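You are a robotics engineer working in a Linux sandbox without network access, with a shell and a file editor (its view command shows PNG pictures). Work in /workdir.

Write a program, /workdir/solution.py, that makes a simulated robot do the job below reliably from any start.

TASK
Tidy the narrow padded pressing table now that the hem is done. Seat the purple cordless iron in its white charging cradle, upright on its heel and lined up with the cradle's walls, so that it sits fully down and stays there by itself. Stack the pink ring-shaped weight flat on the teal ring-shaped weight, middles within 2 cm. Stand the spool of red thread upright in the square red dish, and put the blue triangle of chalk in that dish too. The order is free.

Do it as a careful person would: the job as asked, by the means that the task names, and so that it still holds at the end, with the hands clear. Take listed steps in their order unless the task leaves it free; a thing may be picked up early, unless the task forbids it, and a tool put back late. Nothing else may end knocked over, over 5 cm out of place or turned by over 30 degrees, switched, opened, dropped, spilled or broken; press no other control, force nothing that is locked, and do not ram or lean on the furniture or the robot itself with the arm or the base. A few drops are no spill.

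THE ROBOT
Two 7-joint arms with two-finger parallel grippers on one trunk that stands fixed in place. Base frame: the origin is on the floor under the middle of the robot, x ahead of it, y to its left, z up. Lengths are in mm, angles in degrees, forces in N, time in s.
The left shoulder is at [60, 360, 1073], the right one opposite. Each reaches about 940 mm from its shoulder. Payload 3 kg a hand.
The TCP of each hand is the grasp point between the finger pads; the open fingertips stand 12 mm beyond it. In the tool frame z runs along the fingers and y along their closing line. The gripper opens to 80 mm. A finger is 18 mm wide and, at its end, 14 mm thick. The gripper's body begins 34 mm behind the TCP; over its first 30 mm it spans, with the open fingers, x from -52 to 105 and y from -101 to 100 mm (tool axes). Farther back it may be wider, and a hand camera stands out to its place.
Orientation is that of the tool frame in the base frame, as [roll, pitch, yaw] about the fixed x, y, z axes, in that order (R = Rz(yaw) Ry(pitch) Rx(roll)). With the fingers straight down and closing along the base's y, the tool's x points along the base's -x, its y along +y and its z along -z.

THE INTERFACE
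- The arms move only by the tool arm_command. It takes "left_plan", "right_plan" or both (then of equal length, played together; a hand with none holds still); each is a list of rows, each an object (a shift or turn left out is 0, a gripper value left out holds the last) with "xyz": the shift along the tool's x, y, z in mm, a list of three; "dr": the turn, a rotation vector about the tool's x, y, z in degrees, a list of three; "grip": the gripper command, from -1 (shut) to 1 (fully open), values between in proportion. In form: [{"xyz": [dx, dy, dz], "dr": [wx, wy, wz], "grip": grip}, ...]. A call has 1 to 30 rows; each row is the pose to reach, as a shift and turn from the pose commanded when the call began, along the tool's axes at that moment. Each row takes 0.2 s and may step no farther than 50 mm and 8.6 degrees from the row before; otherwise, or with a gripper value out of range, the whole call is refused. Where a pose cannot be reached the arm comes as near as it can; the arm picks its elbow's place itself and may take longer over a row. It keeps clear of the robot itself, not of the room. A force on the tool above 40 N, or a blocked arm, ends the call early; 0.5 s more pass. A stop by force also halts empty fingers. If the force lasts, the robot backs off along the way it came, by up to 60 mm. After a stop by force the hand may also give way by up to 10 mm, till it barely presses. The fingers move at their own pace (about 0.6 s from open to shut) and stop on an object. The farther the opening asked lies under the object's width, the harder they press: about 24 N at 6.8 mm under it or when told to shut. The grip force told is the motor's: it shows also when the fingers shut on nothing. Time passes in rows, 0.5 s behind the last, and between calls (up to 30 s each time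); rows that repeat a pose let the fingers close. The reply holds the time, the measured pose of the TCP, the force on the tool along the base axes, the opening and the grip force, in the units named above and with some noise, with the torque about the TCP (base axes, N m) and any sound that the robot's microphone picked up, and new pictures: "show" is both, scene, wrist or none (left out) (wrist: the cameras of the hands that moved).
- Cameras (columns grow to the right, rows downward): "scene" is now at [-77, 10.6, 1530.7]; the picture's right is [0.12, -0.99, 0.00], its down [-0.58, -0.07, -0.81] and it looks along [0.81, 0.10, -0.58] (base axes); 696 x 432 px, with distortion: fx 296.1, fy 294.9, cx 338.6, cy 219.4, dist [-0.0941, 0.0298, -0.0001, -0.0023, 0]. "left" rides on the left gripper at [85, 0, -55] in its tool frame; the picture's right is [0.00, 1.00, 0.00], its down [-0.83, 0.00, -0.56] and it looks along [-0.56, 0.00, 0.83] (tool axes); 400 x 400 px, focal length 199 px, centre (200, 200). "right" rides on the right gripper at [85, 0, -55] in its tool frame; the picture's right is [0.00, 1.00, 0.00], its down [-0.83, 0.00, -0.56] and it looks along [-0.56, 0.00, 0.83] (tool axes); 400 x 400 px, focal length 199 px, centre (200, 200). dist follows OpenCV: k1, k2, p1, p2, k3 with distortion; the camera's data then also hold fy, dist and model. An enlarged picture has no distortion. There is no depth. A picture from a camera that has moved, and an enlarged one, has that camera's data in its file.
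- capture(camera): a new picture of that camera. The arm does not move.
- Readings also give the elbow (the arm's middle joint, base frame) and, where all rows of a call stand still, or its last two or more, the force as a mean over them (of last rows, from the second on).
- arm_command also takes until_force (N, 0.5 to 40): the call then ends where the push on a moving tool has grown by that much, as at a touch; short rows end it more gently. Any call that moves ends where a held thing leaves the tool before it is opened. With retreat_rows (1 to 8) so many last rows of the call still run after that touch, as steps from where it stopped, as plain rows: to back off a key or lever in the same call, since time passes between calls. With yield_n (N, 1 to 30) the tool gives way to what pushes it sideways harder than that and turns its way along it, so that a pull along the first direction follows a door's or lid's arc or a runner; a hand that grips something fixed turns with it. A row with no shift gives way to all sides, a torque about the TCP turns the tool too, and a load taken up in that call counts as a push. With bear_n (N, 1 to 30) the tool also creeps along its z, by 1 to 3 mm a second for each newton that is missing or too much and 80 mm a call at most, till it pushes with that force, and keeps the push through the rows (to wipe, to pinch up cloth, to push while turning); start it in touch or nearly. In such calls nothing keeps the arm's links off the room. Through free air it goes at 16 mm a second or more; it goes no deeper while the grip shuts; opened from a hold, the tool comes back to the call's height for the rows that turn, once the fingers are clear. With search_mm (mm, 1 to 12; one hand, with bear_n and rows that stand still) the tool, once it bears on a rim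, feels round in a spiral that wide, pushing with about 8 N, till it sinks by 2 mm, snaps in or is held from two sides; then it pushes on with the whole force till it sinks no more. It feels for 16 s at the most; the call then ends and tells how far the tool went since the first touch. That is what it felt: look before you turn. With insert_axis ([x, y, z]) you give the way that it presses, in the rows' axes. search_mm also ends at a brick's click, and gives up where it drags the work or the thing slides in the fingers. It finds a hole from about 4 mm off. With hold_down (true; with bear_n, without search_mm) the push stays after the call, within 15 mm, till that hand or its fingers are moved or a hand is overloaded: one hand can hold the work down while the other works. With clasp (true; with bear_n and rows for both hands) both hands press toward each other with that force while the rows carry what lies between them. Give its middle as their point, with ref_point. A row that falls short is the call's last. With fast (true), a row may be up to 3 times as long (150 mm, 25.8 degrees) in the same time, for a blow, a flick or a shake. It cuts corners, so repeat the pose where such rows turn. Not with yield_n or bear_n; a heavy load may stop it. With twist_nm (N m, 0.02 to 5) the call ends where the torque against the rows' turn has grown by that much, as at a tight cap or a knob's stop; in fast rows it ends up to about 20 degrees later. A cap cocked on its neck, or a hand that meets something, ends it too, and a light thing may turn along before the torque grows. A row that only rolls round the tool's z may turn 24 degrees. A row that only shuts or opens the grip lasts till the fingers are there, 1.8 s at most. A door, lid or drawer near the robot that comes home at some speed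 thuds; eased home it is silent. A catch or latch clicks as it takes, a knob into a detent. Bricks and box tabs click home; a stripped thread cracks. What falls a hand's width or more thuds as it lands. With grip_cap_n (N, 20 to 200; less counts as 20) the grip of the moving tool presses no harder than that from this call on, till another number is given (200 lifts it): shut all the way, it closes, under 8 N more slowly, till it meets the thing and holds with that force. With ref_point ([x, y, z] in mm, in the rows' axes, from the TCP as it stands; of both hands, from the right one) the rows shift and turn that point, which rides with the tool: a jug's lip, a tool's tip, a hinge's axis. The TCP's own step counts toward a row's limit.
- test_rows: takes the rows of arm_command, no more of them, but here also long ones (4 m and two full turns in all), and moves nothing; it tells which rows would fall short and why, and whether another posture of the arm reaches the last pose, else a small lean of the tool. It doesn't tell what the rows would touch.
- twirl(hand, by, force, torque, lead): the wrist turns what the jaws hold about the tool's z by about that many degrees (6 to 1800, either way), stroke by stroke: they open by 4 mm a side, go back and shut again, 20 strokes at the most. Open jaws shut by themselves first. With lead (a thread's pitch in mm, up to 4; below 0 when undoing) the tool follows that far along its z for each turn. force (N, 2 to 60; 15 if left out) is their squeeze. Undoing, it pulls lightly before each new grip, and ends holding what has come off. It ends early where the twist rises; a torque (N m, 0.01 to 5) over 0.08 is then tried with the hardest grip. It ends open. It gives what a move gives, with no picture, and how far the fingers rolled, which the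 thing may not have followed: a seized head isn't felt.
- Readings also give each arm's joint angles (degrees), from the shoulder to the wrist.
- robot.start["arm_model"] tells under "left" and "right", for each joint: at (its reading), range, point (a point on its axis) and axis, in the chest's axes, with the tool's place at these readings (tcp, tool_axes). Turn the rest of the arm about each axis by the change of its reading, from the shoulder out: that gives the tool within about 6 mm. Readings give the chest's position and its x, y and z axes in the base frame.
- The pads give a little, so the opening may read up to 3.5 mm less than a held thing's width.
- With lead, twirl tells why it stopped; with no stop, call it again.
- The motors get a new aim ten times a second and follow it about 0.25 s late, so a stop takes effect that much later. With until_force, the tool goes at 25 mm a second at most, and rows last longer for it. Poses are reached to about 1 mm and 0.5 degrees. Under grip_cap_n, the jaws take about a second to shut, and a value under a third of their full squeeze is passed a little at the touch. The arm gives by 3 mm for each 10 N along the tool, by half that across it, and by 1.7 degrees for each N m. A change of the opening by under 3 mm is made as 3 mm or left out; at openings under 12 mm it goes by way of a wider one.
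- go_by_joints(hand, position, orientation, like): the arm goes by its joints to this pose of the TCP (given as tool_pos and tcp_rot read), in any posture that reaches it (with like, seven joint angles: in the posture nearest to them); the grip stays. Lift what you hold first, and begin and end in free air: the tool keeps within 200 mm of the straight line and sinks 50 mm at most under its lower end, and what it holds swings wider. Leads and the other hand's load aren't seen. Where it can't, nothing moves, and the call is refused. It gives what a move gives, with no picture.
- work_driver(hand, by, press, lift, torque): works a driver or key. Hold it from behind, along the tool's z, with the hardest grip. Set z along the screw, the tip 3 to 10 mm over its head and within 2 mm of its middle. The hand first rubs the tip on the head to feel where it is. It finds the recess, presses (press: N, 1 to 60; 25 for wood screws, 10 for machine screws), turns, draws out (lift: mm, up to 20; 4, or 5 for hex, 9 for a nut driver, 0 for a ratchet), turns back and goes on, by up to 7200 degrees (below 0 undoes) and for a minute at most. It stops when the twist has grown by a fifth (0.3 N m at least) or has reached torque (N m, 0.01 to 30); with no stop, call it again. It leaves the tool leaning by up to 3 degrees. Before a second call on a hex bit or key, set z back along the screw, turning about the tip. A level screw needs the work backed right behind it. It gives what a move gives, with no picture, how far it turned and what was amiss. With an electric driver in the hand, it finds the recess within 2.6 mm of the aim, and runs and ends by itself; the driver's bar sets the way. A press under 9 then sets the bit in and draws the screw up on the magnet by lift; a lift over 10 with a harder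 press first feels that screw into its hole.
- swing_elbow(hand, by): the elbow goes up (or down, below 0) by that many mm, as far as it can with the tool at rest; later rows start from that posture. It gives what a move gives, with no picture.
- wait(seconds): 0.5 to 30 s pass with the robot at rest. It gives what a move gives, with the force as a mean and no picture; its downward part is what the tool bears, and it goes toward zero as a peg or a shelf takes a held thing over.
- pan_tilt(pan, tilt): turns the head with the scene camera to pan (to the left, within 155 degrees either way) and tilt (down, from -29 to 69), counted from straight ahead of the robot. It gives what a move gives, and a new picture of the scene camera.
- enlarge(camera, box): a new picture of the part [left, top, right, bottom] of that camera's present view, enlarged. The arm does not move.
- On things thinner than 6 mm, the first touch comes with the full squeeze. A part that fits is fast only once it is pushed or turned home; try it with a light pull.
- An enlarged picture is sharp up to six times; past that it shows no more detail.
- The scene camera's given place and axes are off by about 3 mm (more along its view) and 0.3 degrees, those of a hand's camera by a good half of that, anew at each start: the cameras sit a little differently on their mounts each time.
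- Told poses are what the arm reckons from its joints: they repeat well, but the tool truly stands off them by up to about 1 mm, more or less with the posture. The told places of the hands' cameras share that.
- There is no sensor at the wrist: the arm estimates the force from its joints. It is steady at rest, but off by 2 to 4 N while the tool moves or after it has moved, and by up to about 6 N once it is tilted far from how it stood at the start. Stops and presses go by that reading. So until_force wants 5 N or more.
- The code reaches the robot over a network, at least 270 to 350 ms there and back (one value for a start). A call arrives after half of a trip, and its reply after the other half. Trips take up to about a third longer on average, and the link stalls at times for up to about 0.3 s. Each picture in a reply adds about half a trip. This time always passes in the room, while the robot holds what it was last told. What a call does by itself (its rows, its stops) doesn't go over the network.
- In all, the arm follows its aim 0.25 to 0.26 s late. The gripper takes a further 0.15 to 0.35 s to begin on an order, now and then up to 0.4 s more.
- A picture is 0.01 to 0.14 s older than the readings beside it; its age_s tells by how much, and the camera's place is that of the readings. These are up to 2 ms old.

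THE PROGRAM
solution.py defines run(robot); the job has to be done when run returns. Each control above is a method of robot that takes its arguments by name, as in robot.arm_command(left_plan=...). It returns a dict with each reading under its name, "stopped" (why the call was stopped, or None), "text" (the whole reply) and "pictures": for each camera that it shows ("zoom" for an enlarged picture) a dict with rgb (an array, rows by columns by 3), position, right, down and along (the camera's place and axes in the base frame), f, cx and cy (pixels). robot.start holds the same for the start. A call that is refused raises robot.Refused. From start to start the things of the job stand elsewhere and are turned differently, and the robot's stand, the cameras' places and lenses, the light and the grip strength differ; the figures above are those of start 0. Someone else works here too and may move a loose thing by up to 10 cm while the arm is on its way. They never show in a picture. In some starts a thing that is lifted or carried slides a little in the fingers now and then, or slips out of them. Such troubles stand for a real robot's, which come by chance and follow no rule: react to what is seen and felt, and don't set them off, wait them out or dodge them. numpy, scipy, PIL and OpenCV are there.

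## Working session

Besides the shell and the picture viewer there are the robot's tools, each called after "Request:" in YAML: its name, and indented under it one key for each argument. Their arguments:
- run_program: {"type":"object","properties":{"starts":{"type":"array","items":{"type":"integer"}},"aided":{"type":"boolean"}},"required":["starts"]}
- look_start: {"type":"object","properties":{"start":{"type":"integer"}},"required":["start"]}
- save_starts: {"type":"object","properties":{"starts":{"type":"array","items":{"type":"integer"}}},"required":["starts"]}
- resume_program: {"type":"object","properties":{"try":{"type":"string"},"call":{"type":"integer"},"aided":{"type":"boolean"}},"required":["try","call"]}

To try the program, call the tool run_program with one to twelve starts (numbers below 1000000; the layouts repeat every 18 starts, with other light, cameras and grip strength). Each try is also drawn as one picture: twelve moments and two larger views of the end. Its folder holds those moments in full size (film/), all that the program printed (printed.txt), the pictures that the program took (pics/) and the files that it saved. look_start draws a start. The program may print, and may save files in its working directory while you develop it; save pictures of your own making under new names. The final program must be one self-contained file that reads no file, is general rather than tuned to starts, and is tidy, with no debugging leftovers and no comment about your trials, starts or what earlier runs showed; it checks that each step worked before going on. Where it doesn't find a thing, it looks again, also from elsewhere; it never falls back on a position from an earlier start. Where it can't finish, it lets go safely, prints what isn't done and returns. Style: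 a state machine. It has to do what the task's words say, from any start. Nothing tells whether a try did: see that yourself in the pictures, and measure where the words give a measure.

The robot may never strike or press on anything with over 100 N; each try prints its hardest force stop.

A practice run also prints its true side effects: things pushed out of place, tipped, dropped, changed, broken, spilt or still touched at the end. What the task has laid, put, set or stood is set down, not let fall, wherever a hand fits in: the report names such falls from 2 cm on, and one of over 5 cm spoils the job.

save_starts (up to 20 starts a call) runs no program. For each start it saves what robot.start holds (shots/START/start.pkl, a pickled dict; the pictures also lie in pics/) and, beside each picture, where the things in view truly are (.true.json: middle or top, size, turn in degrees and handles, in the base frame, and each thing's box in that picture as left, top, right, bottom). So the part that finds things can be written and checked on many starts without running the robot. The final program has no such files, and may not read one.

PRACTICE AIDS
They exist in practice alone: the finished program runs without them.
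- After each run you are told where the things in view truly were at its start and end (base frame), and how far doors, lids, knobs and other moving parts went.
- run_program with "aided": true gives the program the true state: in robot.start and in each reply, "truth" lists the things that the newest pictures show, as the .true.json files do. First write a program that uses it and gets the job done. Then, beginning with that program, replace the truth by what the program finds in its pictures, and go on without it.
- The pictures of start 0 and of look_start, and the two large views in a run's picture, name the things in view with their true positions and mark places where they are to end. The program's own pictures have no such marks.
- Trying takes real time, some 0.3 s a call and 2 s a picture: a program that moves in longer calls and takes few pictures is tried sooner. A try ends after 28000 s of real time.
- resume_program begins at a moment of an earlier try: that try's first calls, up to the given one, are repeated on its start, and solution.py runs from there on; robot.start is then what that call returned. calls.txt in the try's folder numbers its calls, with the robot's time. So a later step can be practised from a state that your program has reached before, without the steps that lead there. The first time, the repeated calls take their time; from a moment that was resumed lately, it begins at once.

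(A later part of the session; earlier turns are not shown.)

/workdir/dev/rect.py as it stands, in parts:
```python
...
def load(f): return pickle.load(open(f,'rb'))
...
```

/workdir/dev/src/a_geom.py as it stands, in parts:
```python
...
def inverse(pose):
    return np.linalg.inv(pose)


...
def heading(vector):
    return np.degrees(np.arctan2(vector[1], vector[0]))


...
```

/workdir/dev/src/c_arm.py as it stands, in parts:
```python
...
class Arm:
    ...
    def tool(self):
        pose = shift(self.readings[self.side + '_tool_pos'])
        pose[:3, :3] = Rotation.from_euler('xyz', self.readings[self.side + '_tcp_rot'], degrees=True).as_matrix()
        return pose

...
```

Request:
run_program:
  starts: [35,36,37,38,39,40,41,42,23,43]
  aided: true

```text
start 35: the program ran to its end; ended at 237 s after 122 calls; force stops 0; side effects: none; picture: runs/018_start35/film.png
truly, at the start (base frame, mm): cordless iron middle [621.0, -80.0, 1022.0], turned -87.0 degrees; iron charging base top [816.0, 33.0, 927.0], turned -87.0 degrees; pattern weight middle [565.0, 52.0, 904.0], turned 72.0 degrees; pattern weight middle [677.0, 69.0, 904.0], turned -98.0 degrees; thread spool middle [537.0, -60.0, 923.0], turned -9.0 degrees; red sorting dish middle [378.0, -29.0, 909.0], turned -87.0 degrees; tailors chalk middle [341.0, 94.0, 901.0], turned -69.0 degrees; cordless iron heat dial middle [622.0, -95.0, 982.0], turned to 0.0 degrees (shut 0.0, open 180.0); thimble middle [353.0, -131.0, 909.0], turned -87.0 degrees
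truly, at the end (base frame, mm): cordless iron middle [816.0, 27.0, 1052.0], turned -87.0 degrees; iron charging base top [816.0, 33.0, 927.0], turned -87.0 degrees; pattern weight middle [677.0, 70.0, 918.0], turned 68.0 degrees; pattern weight middle [677.0, 69.0, 904.0], turned -98.0 degrees; thread spool middle [353.0, -50.0, 927.0], turned 1.0 degrees; red sorting dish middle [378.0, -29.0, 909.0], turned -87.0 degrees; tailors chalk middle [394.0, -24.0, 905.0], turned -58.0 degrees; thimble middle [353.0, -131.0, 909.0], turned -87.0 degrees; door magnet middle [862.0, -417.0, 1240.0], turned -87.0 degrees
truly, parts that move: cordless iron heat dial turns from 0 (shut) to 180 (open) degrees: 0 at the start, 0 to 0 on the way, 0 at the end; left leaf's pull-out prop slides from 0 (shut) to 160 (open) mm: 0 at the start, 0 to 0 on the way, 0 at the end; right leaf's pull-out prop slides from 0 (shut) to 160 (open) mm: 0 at the start, 0 to 0 on the way, 0 at the end; left table leaf turns from 0 (shut) to 90 (open) degrees: -0 at the start, -0 to -0 on the way, -0 at the end; treadle top right drawer slides from 0 (shut) to 240 (open) mm: 0 at the start, 0 to 0 on the way, 0 at the end; right table leaf turns from 0 (shut) to 90 (open) degrees: -0 at the start, -0 to -0 on the way, -0 at the end
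[0] 
[37] si ap9 re gr19 ca ca ca ca lo29 re in
[61] ap41 re gr49 ca ca ca lo55 re in
  ## in hand spool [5. 0. 0.] tilt 1 w 27 lower 82
  !! hold spool [-4  0  8] tilt 9/1 lower 82
  ## in hand spool [ 5. -0. -1.] tilt 1 w 27 lower 84
  !! hold spool [-6  0  6] tilt 3/1 lower 84
  ## in hand spool [ 5.  0. -1.] tilt 1 w 27 carry 86
  !! hold spool [-8  0  4] tilt 5/1 carry 86
  ## in hand spool [ 5.  0. -1.] tilt 4 w 27 carry 88
  !! hold spool [-8  0  4] tilt 0/4 carry 88
  ## in hand spool [ 5.  1. -0.] tilt 4 w 27 lower 91
  !! hold spool [-8 -1  4] tilt 0/4 lower 91
  ## in hand spool [ 5.  1. -1.] tilt 4 w 27 lower 93
  !! hold spool [-8 -1  4] tilt 0/4 lower 93
  ## in hand spool [ 5.  0. -0.] tilt 4 w 27 lower 96
  !! hold spool [-8  0  4] tilt 0/4 lower 96
[99] ap63 re gr71 ca ca ca ca lo79 ca ca ca lo88 ca lo93 re in
[120] ap101 re gr108 ca ca ca lo114 re in
All done.
calls 122 time 236.0 cpu 33

start 36: the program ran to its end; ended at 1123 s after 622 calls; force stops 0; side effects: none; picture: runs/018_start36/film.png
truly, at the start (base frame, mm): cordless iron middle [677.0, -66.0, 1022.0], turned -91.0 degrees; iron charging base top [879.0, 33.0, 927.0], turned -91.0 degrees; pattern weight middle [561.0, 80.0, 904.0], turned -91.0 degrees; pattern weight middle [712.0, 105.0, 904.0], turned 83.0 degrees; thread spool middle [599.0, -84.0, 923.0], turned 6.0 degrees; red sorting dish middle [434.0, 25.0, 909.0], turned 125.0 degrees; tailors chalk middle [547.0, -8.0, 901.0], turned -161.0 degrees; cordless iron heat dial middle [677.0, -80.0, 982.0], turned to 0.0 degrees (shut 0.0, open 180.0); thimble middle [406.0, -96.0, 909.0], turned -91.0 degrees
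truly, at the end (base frame, mm): cordless iron middle [877.0, 32.0, 1052.0], turned -93.0 degrees; iron charging base top [879.0, 33.0, 927.0], turned -91.0 degrees; pattern weight middle [579.0, 82.0, 904.0], turned -96.0 degrees; pattern weight middle [712.0, 105.0, 904.0], turned 83.0 degrees; thread spool middle [458.0, 21.0, 927.0], turned 5.0 degrees; red sorting dish middle [434.0, 25.0, 909.0], turned 125.0 degrees; tailors chalk middle [421.0, 16.0, 905.0], turned -147.0 degrees; thimble middle [406.0, -96.0, 909.0], turned -91.0 degrees
truly, parts that move: cordless iron heat dial turns from 0 (shut) to 180 (open) degrees: 0 at the start, 0 to 0 on the way, 0 at the end; left leaf's pull-out prop slides from 0 (shut) to 160 (open) mm: 0 at the start, 0 to 0 on the way, 0 at the end; right leaf's pull-out prop slides from 0 (shut) to 160 (open) mm: 0 at the start, 0 to 0 on the way, 0 at the end; right table leaf turns from 0 (shut) to 90 (open) degrees: -0 at the start, -0 to -0 on the way, -0 at the end; left table leaf turns from 0 (shut) to 90 (open) degrees: -0 at the start, -0 to -0 on the way, -0 at the end; treadle top right drawer slides from 0 (shut) to 240 (open) mm: 0 at the start, 0 to 0 on the way, 0 at the end
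  unseen pink ring reach 211
  unseen pink ring reach 219
  unseen pink ring reach 227
  unseen pink ring reach 235
  unseen pink ring reach 243
  unseen pink ring reach 251
  unseen pink ring reach 259
  unseen pink ring reach 267
reach: the hand cannot get round the pink ring
[268] ap196 re ap204 re ap212 re ap220 re ap228 re ap236 re ap244 re ap252 re ap260 re re
  unseen pink ring reach 277
  unseen pink ring reach 285
  unseen pink ring reach 293
  unseen pink ring reach 301
  unseen pink ring reach 309
  stop 322 carry stopped in row 5 (left hand): the held thing left the tool; the comman
carry: the pink ring is not in the fingers (opening 14 mm)
[324] ap270 re ap278 re ap286 re ap294 re ap302 re ap310 re gr317 ca ca re
  ## moved pink ring [561.0, 80.0, 934.0] -95.0 -> [579.0, 82.0, 904.0] -96.0 tilt 0 in survey
  unseen pink ring reach 333
  unseen pink ring reach 341
  unseen pink ring reach 349
  unseen pink ring reach 357
  unseen pink ring reach 365
  unseen pink ring reach 373
  unseen pink ring reach 381
  unseen pink ring reach 389
  unseen pink ring reach 397
reach: the hand cannot get round the pink ring
[398] ap326 re ap334 re ap342 re ap350 re ap358 re ap366 re ap374 re ap382 re ap390 re re
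  unseen pink ring reach 407
  unseen pink ring reach 415
  unseen pink ring reach 423
  unseen pink ring reach 431
  unseen pink ring reach 439
  unseen pink ring reach 447
  unseen pink ring reach 455
  unseen pink ring reach 463
  unseen pink ring reach 471
reach: the hand cannot get round the pink ring
[472] ap400 re ap408 re ap416 re ap424 re ap432 re ap440 re ap448 re ap456 re ap464 re re
  unseen pink ring reach 481
  unseen pink ring reach 489
  unseen pink ring reach 497
  unseen pink ring reach 505
  unseen pink ring reach 513
  unseen pink ring reach 521
  unseen pink ring reach 529
  unseen pink ring reach 537
  unseen pink ring reach 545
reach: the hand cannot get round the pink ring
[546] ap474 re ap482 re ap490 re ap498 re ap506 re ap514 re ap522 re ap530 re ap538 re re
  unseen pink ring reach 555
  unseen pink ring reach 563
  unseen pink ring reach 571
  unseen pink ring reach 579
  unseen pink ring reach 587
  unseen pink ring reach 595
  unseen pink ring reach 603
  unseen pink ring reach 611
  unseen pink ring reach 619
reach: the hand cannot get round the pink ring
[620] ap548 re ap556 re ap564 re ap572 re ap580 re ap588 re ap596 re ap604 re ap612 re re
Not done: stack the pink ring on the teal ring
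calls 622 time 1122.0 cpu 120

start 37: the program ran to its end; ended at 242 s after 121 calls; force stops 0; side effects: none; picture: runs/018_start37/film.png
truly, at the start (base frame, mm): cordless iron middle [592.0, -23.0, 1022.0], turned -86.0 degrees; iron charging base top [785.0, 94.0, 927.0], turned -86.0 degrees; pattern weight middle [484.0, 106.0, 904.0], turned 171.0 degrees; pattern weight middle [701.0, -34.0, 904.0], turned 93.0 degrees; thread spool middle [495.0, -23.0, 923.0], turned 137.0 degrees; red sorting dish middle [399.0, -25.0, 909.0], turned -164.0 degrees; tailors chalk middle [378.0, 121.0, 901.0], turned -4.0 degrees; cordless iron heat dial middle [593.0, -37.0, 982.0], turned to 0.0 degrees (shut 0.0, open 180.0); thimble middle [325.0, -77.0, 909.0], turned -86.0 degrees; iron charging base middle [785.0, 94.0, 919.0], turned -86.0 degrees; left leaf's pull-out prop middle [656.0, 60.0, 834.0], slid to 0.0 (shut 0.0, open 160.0)
truly, at the end (base frame, mm): cordless iron middle [785.0, 89.0, 1052.0], turned -86.0 degrees; iron charging base top [785.0, 94.0, 927.0], turned -86.0 degrees; pattern weight middle [700.0, -34.0, 918.0], turned 171.0 degrees; pattern weight middle [701.0, -34.0, 904.0], turned 93.0 degrees; thread spool middle [411.0, -2.0, 927.0], turned 135.0 degrees; red sorting dish middle [400.0, -25.0, 909.0], turned -164.0 degrees; tailors chalk middle [386.0, -29.0, 905.0], turned 15.0 degrees; door magnet middle [837.0, -356.0, 1240.0], turned -86.0 degrees
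truly, parts that move: cordless iron heat dial turns from 0 (shut) to 180 (open) degrees: 0 at the start, 0 to 0 on the way, 0 at the end; left leaf's pull-out prop slides from 0 (shut) to 160 (open) mm: 0 at the start, 0 to 0 on the way, 0 at the end; right leaf's pull-out prop slides from 0 (shut) to 160 (open) mm: 0 at the start, 0 to 0 on the way, 0 at the end; right table leaf turns from 0 (shut) to 90 (open) degrees: -0 at the start, -0 to -0 on the way, -0 at the end; left locker left door turns from 0 (shut) to 100 (open) degrees: 0 at the start, 0 to 0 on the way, 0 at the end; left table leaf turns from 0 (shut) to 90 (open) degrees: -0 at the start, -0 to -0 on the way, -0 at the end
[0] 
[37] si ap9 re gr19 ca ca ca ca lo29 re in
[63] ap41 re gr49 ca ca ca ca lo57 re in
  ## moved spool [495.0, -23.0, 923.0] 137.0 -> [586.0, -31.0, 923.0] 138.0 tilt 0 in reach
[95] ap65 re ap72 re gr79 ca ca ca ca ca lo89 re in
[119] ap97 re gr105 ca ca ca ca lo113 re in
All done.
calls 121 time 241.1 cpu 31

start 38: the program ran to its end; ended at 232 s after 115 calls; force stops 0; side effects: none; picture: runs/018_start38/film.png
truly, at the start (base frame, mm): cordless iron middle [566.0, -158.0, 1022.0], turned -95.0 degrees; iron charging base top [775.0, -73.0, 927.0], turned -95.0 degrees; pattern weight middle [609.0, -13.0, 904.0], turned 164.0 degrees; pattern weight middle [435.0, -81.0, 904.0], turned -99.0 degrees; thread spool middle [420.0, -15.0, 923.0], turned -100.0 degrees; red sorting dish middle [310.0, -90.0, 909.0], turned 75.0 degrees; tailors chalk middle [422.0, 47.0, 901.0], turned -104.0 degrees; door magnet middle [757.0, -525.0, 1240.0], turned -95.0 degrees; cordless iron heat dial middle [565.0, -173.0, 982.0], turned to 0.0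 degrees (shut 0.0, open 180.0); iron charging base middle [775.0, -73.0, 919.0], turned -95.0 degrees
truly, at the end (base frame, mm): cordless iron middle [773.0, -76.0, 1052.0], turned -95.0 degrees; iron charging base top [775.0, -73.0, 927.0], turned -95.0 degrees; pattern weight middle [435.0, -81.0, 918.0], turned 161.0 degrees; pattern weight middle [435.0, -81.0, 904.0], turned -99.0 degrees; thread spool middle [296.0, -68.0, 927.0], turned -96.0 degrees; red sorting dish middle [311.0, -89.0, 909.0], turned 75.0 degrees; tailors chalk middle [323.0, -91.0, 905.0], turned -17.0 degrees; thimble middle [294.0, -171.0, 909.0], turned -95.0 degrees
truly, parts that move: cordless iron heat dial turns from 0 (shut) to 180 (open) degrees: 0 at the start, 0 to 0 on the way, 0 at the end; left leaf's pull-out prop slides from 0 (shut) to 160 (open) mm: 0 at the start, 0 to 0 on the way, 0 at the end; right leaf's pull-out prop slides from 0 (shut) to 160 (open) mm: 0 at the start, 0 to 0 on the way, 0 at the end; treadle top right drawer slides from 0 (shut) to 240 (open) mm: 0 at the start, 0 to 0 on the way, 0 at the end; left table leaf turns from 0 (shut) to 90 (open) degrees: -0 at the start, -0 to -0 on the way, -0 at the end; right table leaf turns from 0 (shut) to 90 (open) degrees: -0 at the start, -0 to -0 on the way, -0 at the end
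[0] 
[37] si ap9 re gr19 ca ca ca ca lo29 re in
[65] ap41 ap44 re gr51 ca ca ca ca lo59 re in
[89] ap67 re gr75 ca ca ca ca lo83 re in
[113] ap91 re gr99 ca ca ca ca lo107 re in
All done.
calls 115 time 231.2 cpu 32

start 39: the program ran to its end; ended at 214 s after 107 calls; force stops 0; side effects: none; picture: runs/018_start39/film.png
truly, at the start (base frame, mm): cordless iron middle [594.0, -89.0, 1022.0], turned -89.0 degrees; iron charging base top [791.0, 19.0, 927.0], turned -89.0 degrees; pattern weight middle [500.0, 85.0, 904.0], turned -25.0 degrees; pattern weight middle [614.0, 31.0, 904.0], turned -178.0 degrees; thread spool middle [433.0, -68.0, 923.0], turned 56.0 degrees; red sorting dish middle [325.0, -29.0, 909.0], turned 101.0 degrees; tailors chalk middle [346.0, 95.0, 901.0], turned -17.0 degrees; cordless iron heat dial middle [594.0, -104.0, 982.0], turned to 0.0 degrees (shut 0.0, open 180.0); iron charging base middle [791.0, 19.0, 919.0], turned -89.0 degrees; thimble middle [325.0, -133.0, 909.0], turned -89.0 degrees
truly, at the end (base frame, mm): cordless iron middle [790.0, 17.0, 1052.0], turned -90.0 degrees; iron charging base top [791.0, 19.0, 927.0], turned -89.0 degrees; pattern weight middle [613.0, 32.0, 918.0], turned -23.0 degrees; pattern weight middle [614.0, 31.0, 904.0], turned -178.0 degrees; thread spool middle [338.0, -7.0, 927.0], turned 59.0 degrees; red sorting dish middle [326.0, -29.0, 909.0], turned 101.0 degrees; tailors chalk middle [310.0, -31.0, 905.0], turned 10.0 degrees; door magnet middle [826.0, -432.0, 1240.0], turned -89.0 degrees; thimble middle [325.0, -133.0, 909.0], turned -89.0 degrees
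truly, parts that move: cordless iron heat dial turns from 0 (shut) to 180 (open) degrees: 0 at the start, 0 to 0 on the way, 0 at the end; left leaf's pull-out prop slides from 0 (shut) to 160 (open) mm: 0 at the start, 0 to 0 on the way, 0 at the end; right leaf's pull-out prop slides from 0 (shut) to 160 (open) mm: 0 at the start, 0 to 0 on the way, 0 at the end; left table leaf turns from 0 (shut) to 90 (open) degrees: -0 at the start, -0 to -0 on the way, -0 at the end; treadle top right drawer slides from 0 (shut) to 240 (open) mm: 0 at the start, 0 to 0 on the way, 0 at the end; right table leaf turns from 0 (shut) to 90 (open) degrees: -0 at the start, -0 to -0 on the way, -0 at the end
[0] 
[37] si ap9 re gr19 ca ca ca ca lo29 re in
[61] ap41 re gr49 ca ca ca lo55 re in
[83] ap63 re gr71 ca ca ca lo77 re in
[105] ap85 re gr93 ca ca ca lo99 re in
All done.
calls 107 time 213.6 cpu 28

start 40: the program ran to its end; ended at 230 s after 114 calls; force stops 0; side effects: none; picture: runs/018_start40/film.png
truly, at the start (base frame, mm): cordless iron middle [539.0, -66.0, 1022.0], turned -92.0 degrees; iron charging base top [742.0, 31.0, 927.0], turned -92.0 degrees; pattern weight middle [464.0, 93.0, 904.0], turned 82.0 degrees; pattern weight middle [596.0, 108.0, 904.0], turned 127.0 degrees; thread spool middle [459.0, -84.0, 923.0], turned -150.0 degrees; red sorting dish middle [301.0, 5.0, 909.0], turned -92.0 degrees; tailors chalk middle [282.0, 99.0, 901.0], turned -116.0 degrees; cordless iron heat dial middle [538.0, -80.0, 982.0], turned to 0.0 degrees (shut 0.0, open 180.0); thimble middle [268.0, -94.0, 909.0], turned -92.0 degrees; iron charging base middle [742.0, 31.0, 919.0], turned -92.0 degrees
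truly, at the end (base frame, mm): cordless iron middle [742.0, 28.0, 1052.0], turned -92.0 degrees; iron charging base top [742.0, 31.0, 927.0], turned -92.0 degrees; pattern weight middle [597.0, 108.0, 918.0], turned 82.0 degrees; pattern weight middle [596.0, 108.0, 904.0], turned 127.0 degrees; thread spool middle [319.0, -14.0, 927.0], turned -152.0 degrees; red sorting dish middle [301.0, 5.0, 909.0], turned -92.0 degrees; tailors chalk middle [287.0, 5.0, 905.0], turned 177.0 degrees; door magnet middle [751.0, -421.0, 1240.0], turned -92.0 degrees
truly, parts that move: cordless iron heat dial turns from 0 (shut) to 180 (open) degrees: 0 at the start, 0 to 0 on the way, 0 at the end; left leaf's pull-out prop slides from 0 (shut) to 160 (open) mm: 0 at the start, 0 to 0 on the way, 0 at the end; right leaf's pull-out prop slides from 0 (shut) to 160 (open) mm: 0 at the start, 0 to 0 on the way, 0 at the end; right table leaf turns from 0 (shut) to 90 (open) degrees: -0 at the start, -0 to -0 on the way, -0 at the end; left table leaf turns from 0 (shut) to 90 (open) degrees: -0 at the start, -0 to -0 on the way, -0 at the end; treadle top right drawer slides from 0 (shut) to 240 (open) mm: 0 at the start, 0 to 0 on the way, 0 at the end
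[0] 
  !! hold iron [4 1 3] tilt 0/0 lower 32
[37] si ap9 re gr19 ca ca ca ca lo29 re in
[63] ap41 re gr49 ca ca ca ca lo57 re in
[89] ap65 re gr73 ca ca ca ca ca lo83 re in
[112] ap91 re gr98 ca ca ca ca lo106 re in
All done.
calls 114 time 229.8 cpu 30

start 41: the program ran to its end; ended at 149 s after 75 calls; force stops 5, the hardest at 50 N; side effects: table weight was pushed out of place; iron base was pushed out of place; iron base cord was pushed out of place; picture: runs/018_start41/film.png
truly, at the start (base frame, mm): cordless iron middle [606.0, -5.0, 1022.0], turned -87.0 degrees; iron charging base top [799.0, 110.0, 927.0], turned -87.0 degrees; pattern weight middle [452.0, 153.0, 904.0], turned -160.0 degrees; pattern weight middle [665.0, 119.0, 904.0], turned 146.0 degrees; thread spool middle [503.0, -43.0, 923.0], turned 55.0 degrees; red sorting dish middle [408.0, 26.0, 909.0], turned 87.0 degrees; tailors chalk middle [346.0, 123.0, 901.0], turned -26.0 degrees; cordless iron heat dial middle [607.0, -20.0, 982.0], turned to 0.0 degrees (shut 0.0, open 180.0); door magnet middle [850.0, -340.0, 1240.0], turned -87.0 degrees; iron charging base middle [799.0, 110.0, 919.0], turned -87.0 degrees; thimble middle [339.0, -58.0, 909.0], turned -87.0 degrees
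truly, at the end (base frame, mm): cordless iron middle [677.0, 88.0, 948.0], turned -98.0 degrees; iron charging base top [549.0, 84.0, 927.0], turned -75.0 degrees; pattern weight middle [450.0, 154.0, 904.0], turned -161.0 degrees; pattern weight middle [452.0, 73.0, 904.0], turned 172.0 degrees; thread spool middle [503.0, -43.0, 923.0], turned 55.0 degrees; red sorting dish middle [386.0, 15.0, 909.0], turned 100.0 degrees; tailors chalk middle [346.0, 123.0, 901.0], turned -26.0 degrees; thimble middle [339.0, -58.0, 909.0], turned -87.0 degrees; iron charging base middle [549.0, 84.0, 919.0], turned -75.0 degrees; door magnet middle [850.0, -340.0, 1240.0], turned -87.0 degrees; iron base cord middle [876.0, -2.0, 908.0]
truly, parts that move: cordless iron heat dial turns from 0 (shut) to 180 (open) degrees: 0 at the start, 0 to 0 on the way, 0 at the end; right leaf's pull-out prop slides from 0 (shut) to 160 (open) mm: 0 at the start, 0 to 0 on the way, 0 at the end
out of reach
  stop 41 recover stopped in row 7 (right hand): the force on the tool passed its limit 
recover: the right hand fell short: stopped in row 7 (right hand): the force on the tool passed its limit at 44 N (the readings are from after the stop); the commanded pose is now the measured one
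recover: the right hand fell short: out of reach
  stop 45 recover stopped in row 7 (right hand): the force on the tool passed its limit 
recover: the right hand fell short: stopped in row 7 (right hand): the force on the tool passed its limit at 43 N (the readings are from after the stop); the commanded pose is now the measured one
recover: the right hand fell short: out of reach
  stop 49 recover stopped in row 7 (right hand): the force on the tool passed its limit 
recover: the right hand fell short: stopped in row 7 (right hand): the force on the tool passed its limit at 42 N (the readings are from after the stop); the commanded pose is now the measured one
recover: the right hand fell short: out of reach
  stop 53 recover stopped in row 6 (right hand): the force on the tool passed its limit 
recover: the right hand fell short: stopped in row 6 (right hand): the force on the tool passed its limit at 50 N (the readings are from after the stop); the commanded pose is now the measured one
recover: the right hand fell short: out of reach
recover: the right hand fell short: out of reach
  stop 59 recover stopped in row 4 (right hand): the force on the tool passed its limit 
recover: the right hand fell short: stopped in row 4 (right hand): the force on the tool passed its limit at 42 N (the readings are from after the stop); the commanded pose is now the measured one
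recover: the right hand fell short: out of reach
recover: the right hand fell short: out of reach
[65] si ap9 re gr19 ca ca ca ca lo29 re re re re re re re re re re re re re re re re re
survey: the right hand fell short: out of reach
[67] re
survey: the right hand fell short: out of reach
[68] re
survey: the right hand fell short: out of reach
[69] re
survey: the right hand fell short: out of reach
[70] re
survey: the right hand fell short: out of reach
[71] re
survey: the right hand fell short: out of reach
[72] re
survey: the right hand fell short: out of reach
[73] re
survey: the right hand fell short: out of reach
[74] re
survey: the right hand fell short: out of reach
Not done: put the chalk in the dish; stand the spool in the dish; stack the pink ring on the teal ring
calls 75 time 149.2 cpu 14

start 42: the program ran to its end; ended at 220 s after 110 calls; force stops 0; side effects: none; picture: runs/018_start42/film.png
truly, at the start (base frame, mm): cordless iron middle [551.0, -21.0, 1022.0], turned -87.0 degrees; iron charging base top [746.0, 91.0, 927.0], turned -87.0 degrees; pattern weight middle [430.0, 152.0, 904.0], turned -153.0 degrees; pattern weight middle [616.0, 90.0, 904.0], turned 36.0 degrees; thread spool middle [471.0, 40.0, 923.0], turned -76.0 degrees; red sorting dish middle [289.0, 23.0, 909.0], turned 68.0 degrees; tailors chalk middle [270.0, 151.0, 901.0], turned -144.0 degrees; cordless iron heat dial middle [552.0, -36.0, 982.0], turned to 0.0 degrees (shut 0.0, open 180.0); iron charging base middle [746.0, 91.0, 919.0], turned -87.0 degrees; thimble middle [283.0, -70.0, 909.0], turned -87.0 degrees
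truly, at the end (base frame, mm): cordless iron middle [746.0, 86.0, 1052.0], turned -88.0 degrees; iron charging base top [746.0, 91.0, 927.0], turned -87.0 degrees; pattern weight middle [616.0, 89.0, 918.0], turned -155.0 degrees; pattern weight middle [616.0, 90.0, 904.0], turned 36.0 degrees; thread spool middle [311.0, 31.0, 927.0], turned -77.0 degrees; red sorting dish middle [289.0, 24.0, 909.0], turned 68.0 degrees; tailors chalk middle [275.0, 22.0, 905.0], turned -141.0 degrees; door magnet middle [790.0, -359.0, 1240.0], turned -87.0 degrees
truly, parts that move: cordless iron heat dial turns from 0 (shut) to 180 (open) degrees: 0 at the start, 0 to 0 on the way, 0 at the end; right leaf's pull-out prop slides from 0 (shut) to 160 (open) mm: 0 at the start, 0 to 0 on the way, 0 at the end; left table leaf turns from 0 (shut) to 90 (open) degrees: -0 at the start, -0 to -0 on the way, -0 at the end; treadle top right drawer slides from 0 (shut) to 240 (open) mm: 0 at the start, 0 to 0 on the way, 0 at the end; right table leaf turns from 0 (shut) to 90 (open) degrees: -0 at the start, -0 to -0 on the way, -0 at the end
[0] 
[37] si ap9 re gr19 ca ca ca ca lo29 re in
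[61] ap41 re gr49 ca ca ca lo55 re in
[85] ap63 re gr71 ca ca ca ca lo79 re in
[108] ap87 re gr94 ca ca ca ca lo102 re in
All done.
calls 110 time 219.1 cpu 28

start 23: the program ran to its end; ended at 259 s after 120 calls; force stops 0; side effects: none; picture: runs/018_start23/film.png
truly, at the start (base frame, mm): cordless iron middle [606.0, -5.0, 1022.0], turned -87.0 degrees; iron charging base top [799.0, 110.0, 927.0], turned -87.0 degrees; pattern weight middle [452.0, 153.0, 904.0], turned -160.0 degrees; pattern weight middle [665.0, 119.0, 904.0], turned 146.0 degrees; thread spool middle [503.0, -43.0, 923.0], turned 55.0 degrees; red sorting dish middle [408.0, 26.0, 909.0], turned 87.0 degrees; tailors chalk middle [346.0, 123.0, 901.0], turned -26.0 degrees; cordless iron heat dial middle [607.0, -20.0, 982.0], turned to 0.0 degrees (shut 0.0, open 180.0); door magnet middle [850.0, -340.0, 1240.0], turned -87.0 degrees; iron charging base middle [799.0, 110.0, 919.0], turned -87.0 degrees; thimble middle [339.0, -58.0, 909.0], turned -87.0 degrees
truly, at the end (base frame, mm): cordless iron middle [799.0, 108.0, 1052.0], turned -87.0 degrees; iron charging base top [799.0, 110.0, 927.0], turned -87.0 degrees; pattern weight middle [665.0, 119.0, 918.0], turned -169.0 degrees; pattern weight middle [665.0, 119.0, 904.0], turned 146.0 degrees; thread spool middle [425.0, 42.0, 927.0], turned 56.0 degrees; red sorting dish middle [408.0, 26.0, 909.0], turned 87.0 degrees; tailors chalk middle [392.0, 26.0, 905.0], turned -4.0 degrees; door magnet middle [850.0, -340.0, 1240.0], turned -87.0 degrees
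truly, parts that move: cordless iron heat dial turns from 0 (shut) to 180 (open) degrees: 0 at the start, 0 to 0 on the way, 0 at the end; left leaf's pull-out prop slides from 0 (shut) to 160 (open) mm: 0 at the start, 0 to 0 on the way, 0 at the end; right leaf's pull-out prop slides from 0 (shut) to 160 (open) mm: 0 at the start, 0 to 0 on the way, 0 at the end; left table leaf turns from 0 (shut) to 90 (open) degrees: -0 at the start, -0 to -0 on the way, -0 at the end; treadle top right drawer slides from 0 (shut) to 240 (open) mm: 0 at the start, 0 to 0 on the way, 0 at the end; right table leaf turns from 0 (shut) to 90 (open) degrees: -0 at the start, -0 to -0 on the way, -0 at the end
[0] 
[37] si ap9 re gr19 ca ca ca ca lo29 re in
  unseen chalk survey 42
  unseen chalk survey 43
  unseen chalk survey 45
  unseen chalk approach 51
approach: the hand does not see the chalk
[51] ap48 re
[73] ap54 re gr61 ca ca ca lo67 re in
[95] ap75 re gr83 ca ca ca lo89 re in
[118] ap97 re gr104 ca ca ca ca lo112 re in
All done.
calls 120 time 258.4 cpu 45

start 43: the program ran to its end; ended at 227 s after 117 calls; force stops 0; side effects: none; picture: runs/018_start43/film.png
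truly, at the start (base frame, mm): cordless iron middle [546.0, -78.0, 1022.0], turned -87.0 degrees; iron charging base top [740.0, 35.0, 927.0], turned -87.0 degrees; pattern weight middle [410.0, -17.0, 904.0], turned -25.0 degrees; pattern weight middle [599.0, 101.0, 904.0], turned -43.0 degrees; thread spool middle [448.0, -126.0, 923.0], turned -170.0 degrees; red sorting dish middle [289.0, -22.0, 909.0], turned 28.0 degrees; tailors chalk middle [264.0, 72.0, 901.0], turned -178.0 degrees; cordless iron heat dial middle [546.0, -93.0, 982.0], turned to 0.0 degrees (shut 0.0, open 180.0); thimble middle [278.0, -129.0, 909.0], turned -87.0 degrees; iron charging base middle [740.0, 35.0, 919.0], turned -87.0 degrees; left locker left door middle [794.0, -437.0, 825.0], turned to 0.0 degrees (shut 0.0, open 100.0)
truly, at the end (base frame, mm): cordless iron middle [739.0, 34.0, 1052.0], turned -88.0 degrees; iron charging base top [740.0, 35.0, 927.0], turned -87.0 degrees; pattern weight middle [598.0, 103.0, 918.0], turned -45.0 degrees; pattern weight middle [599.0, 101.0, 904.0], turned -43.0 degrees; thread spool middle [293.0, 1.0, 927.0], turned -174.0 degrees; red sorting dish middle [290.0, -22.0, 909.0], turned 28.0 degrees; tailors chalk middle [275.0, -37.0, 905.0], turned 149.0 degrees; door magnet middle [786.0, -415.0, 1240.0], turned -87.0 degrees; thimble middle [278.0, -129.0, 909.0], turned -87.0 degrees
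truly, parts that move: cordless iron heat dial turns from 0 (shut) to 180 (open) degrees: 0 at the start, 0 to 0 on the way, 0 at the end; left locker left door turns from 0 (shut) to 100 (open) degrees: 0 at the start, 0 to 0 on the way, 0 at the end; left leaf's pull-out prop slides from 0 (shut) to 160 (open) mm: 0 at the start, 0 to 0 on the way, 0 at the end; right leaf's pull-out prop slides from 0 (shut) to 160 (open) mm: 0 at the start, 0 to 0 on the way, 0 at the end; left table leaf turns from 0 (shut) to 90 (open) degrees: -0 at the start, -0 to -0 on the way, -0 at the end; treadle top right drawer slides from 0 (shut) to 240 (open) mm: 0 at the start, 0 to 0 on the way, 0 at the end
[0] 
[37] si ap9 re gr19 ca ca ca ca lo29 re in
  ## in hand chalk [-0.  0.  1.] tilt 9 w 36 carry 57
[67] ap41 re gr49 ca ca ca ca ca ca lo61 re in
  !! hold spool [-5  0 -1] tilt 8/4 lower 88
[91] ap69 re gr77 ca ca ca ca lo85 re in
[115] ap93 re gr101 ca ca ca ca lo109 re in
All done.
calls 117 time 226.0 cpu 30
```

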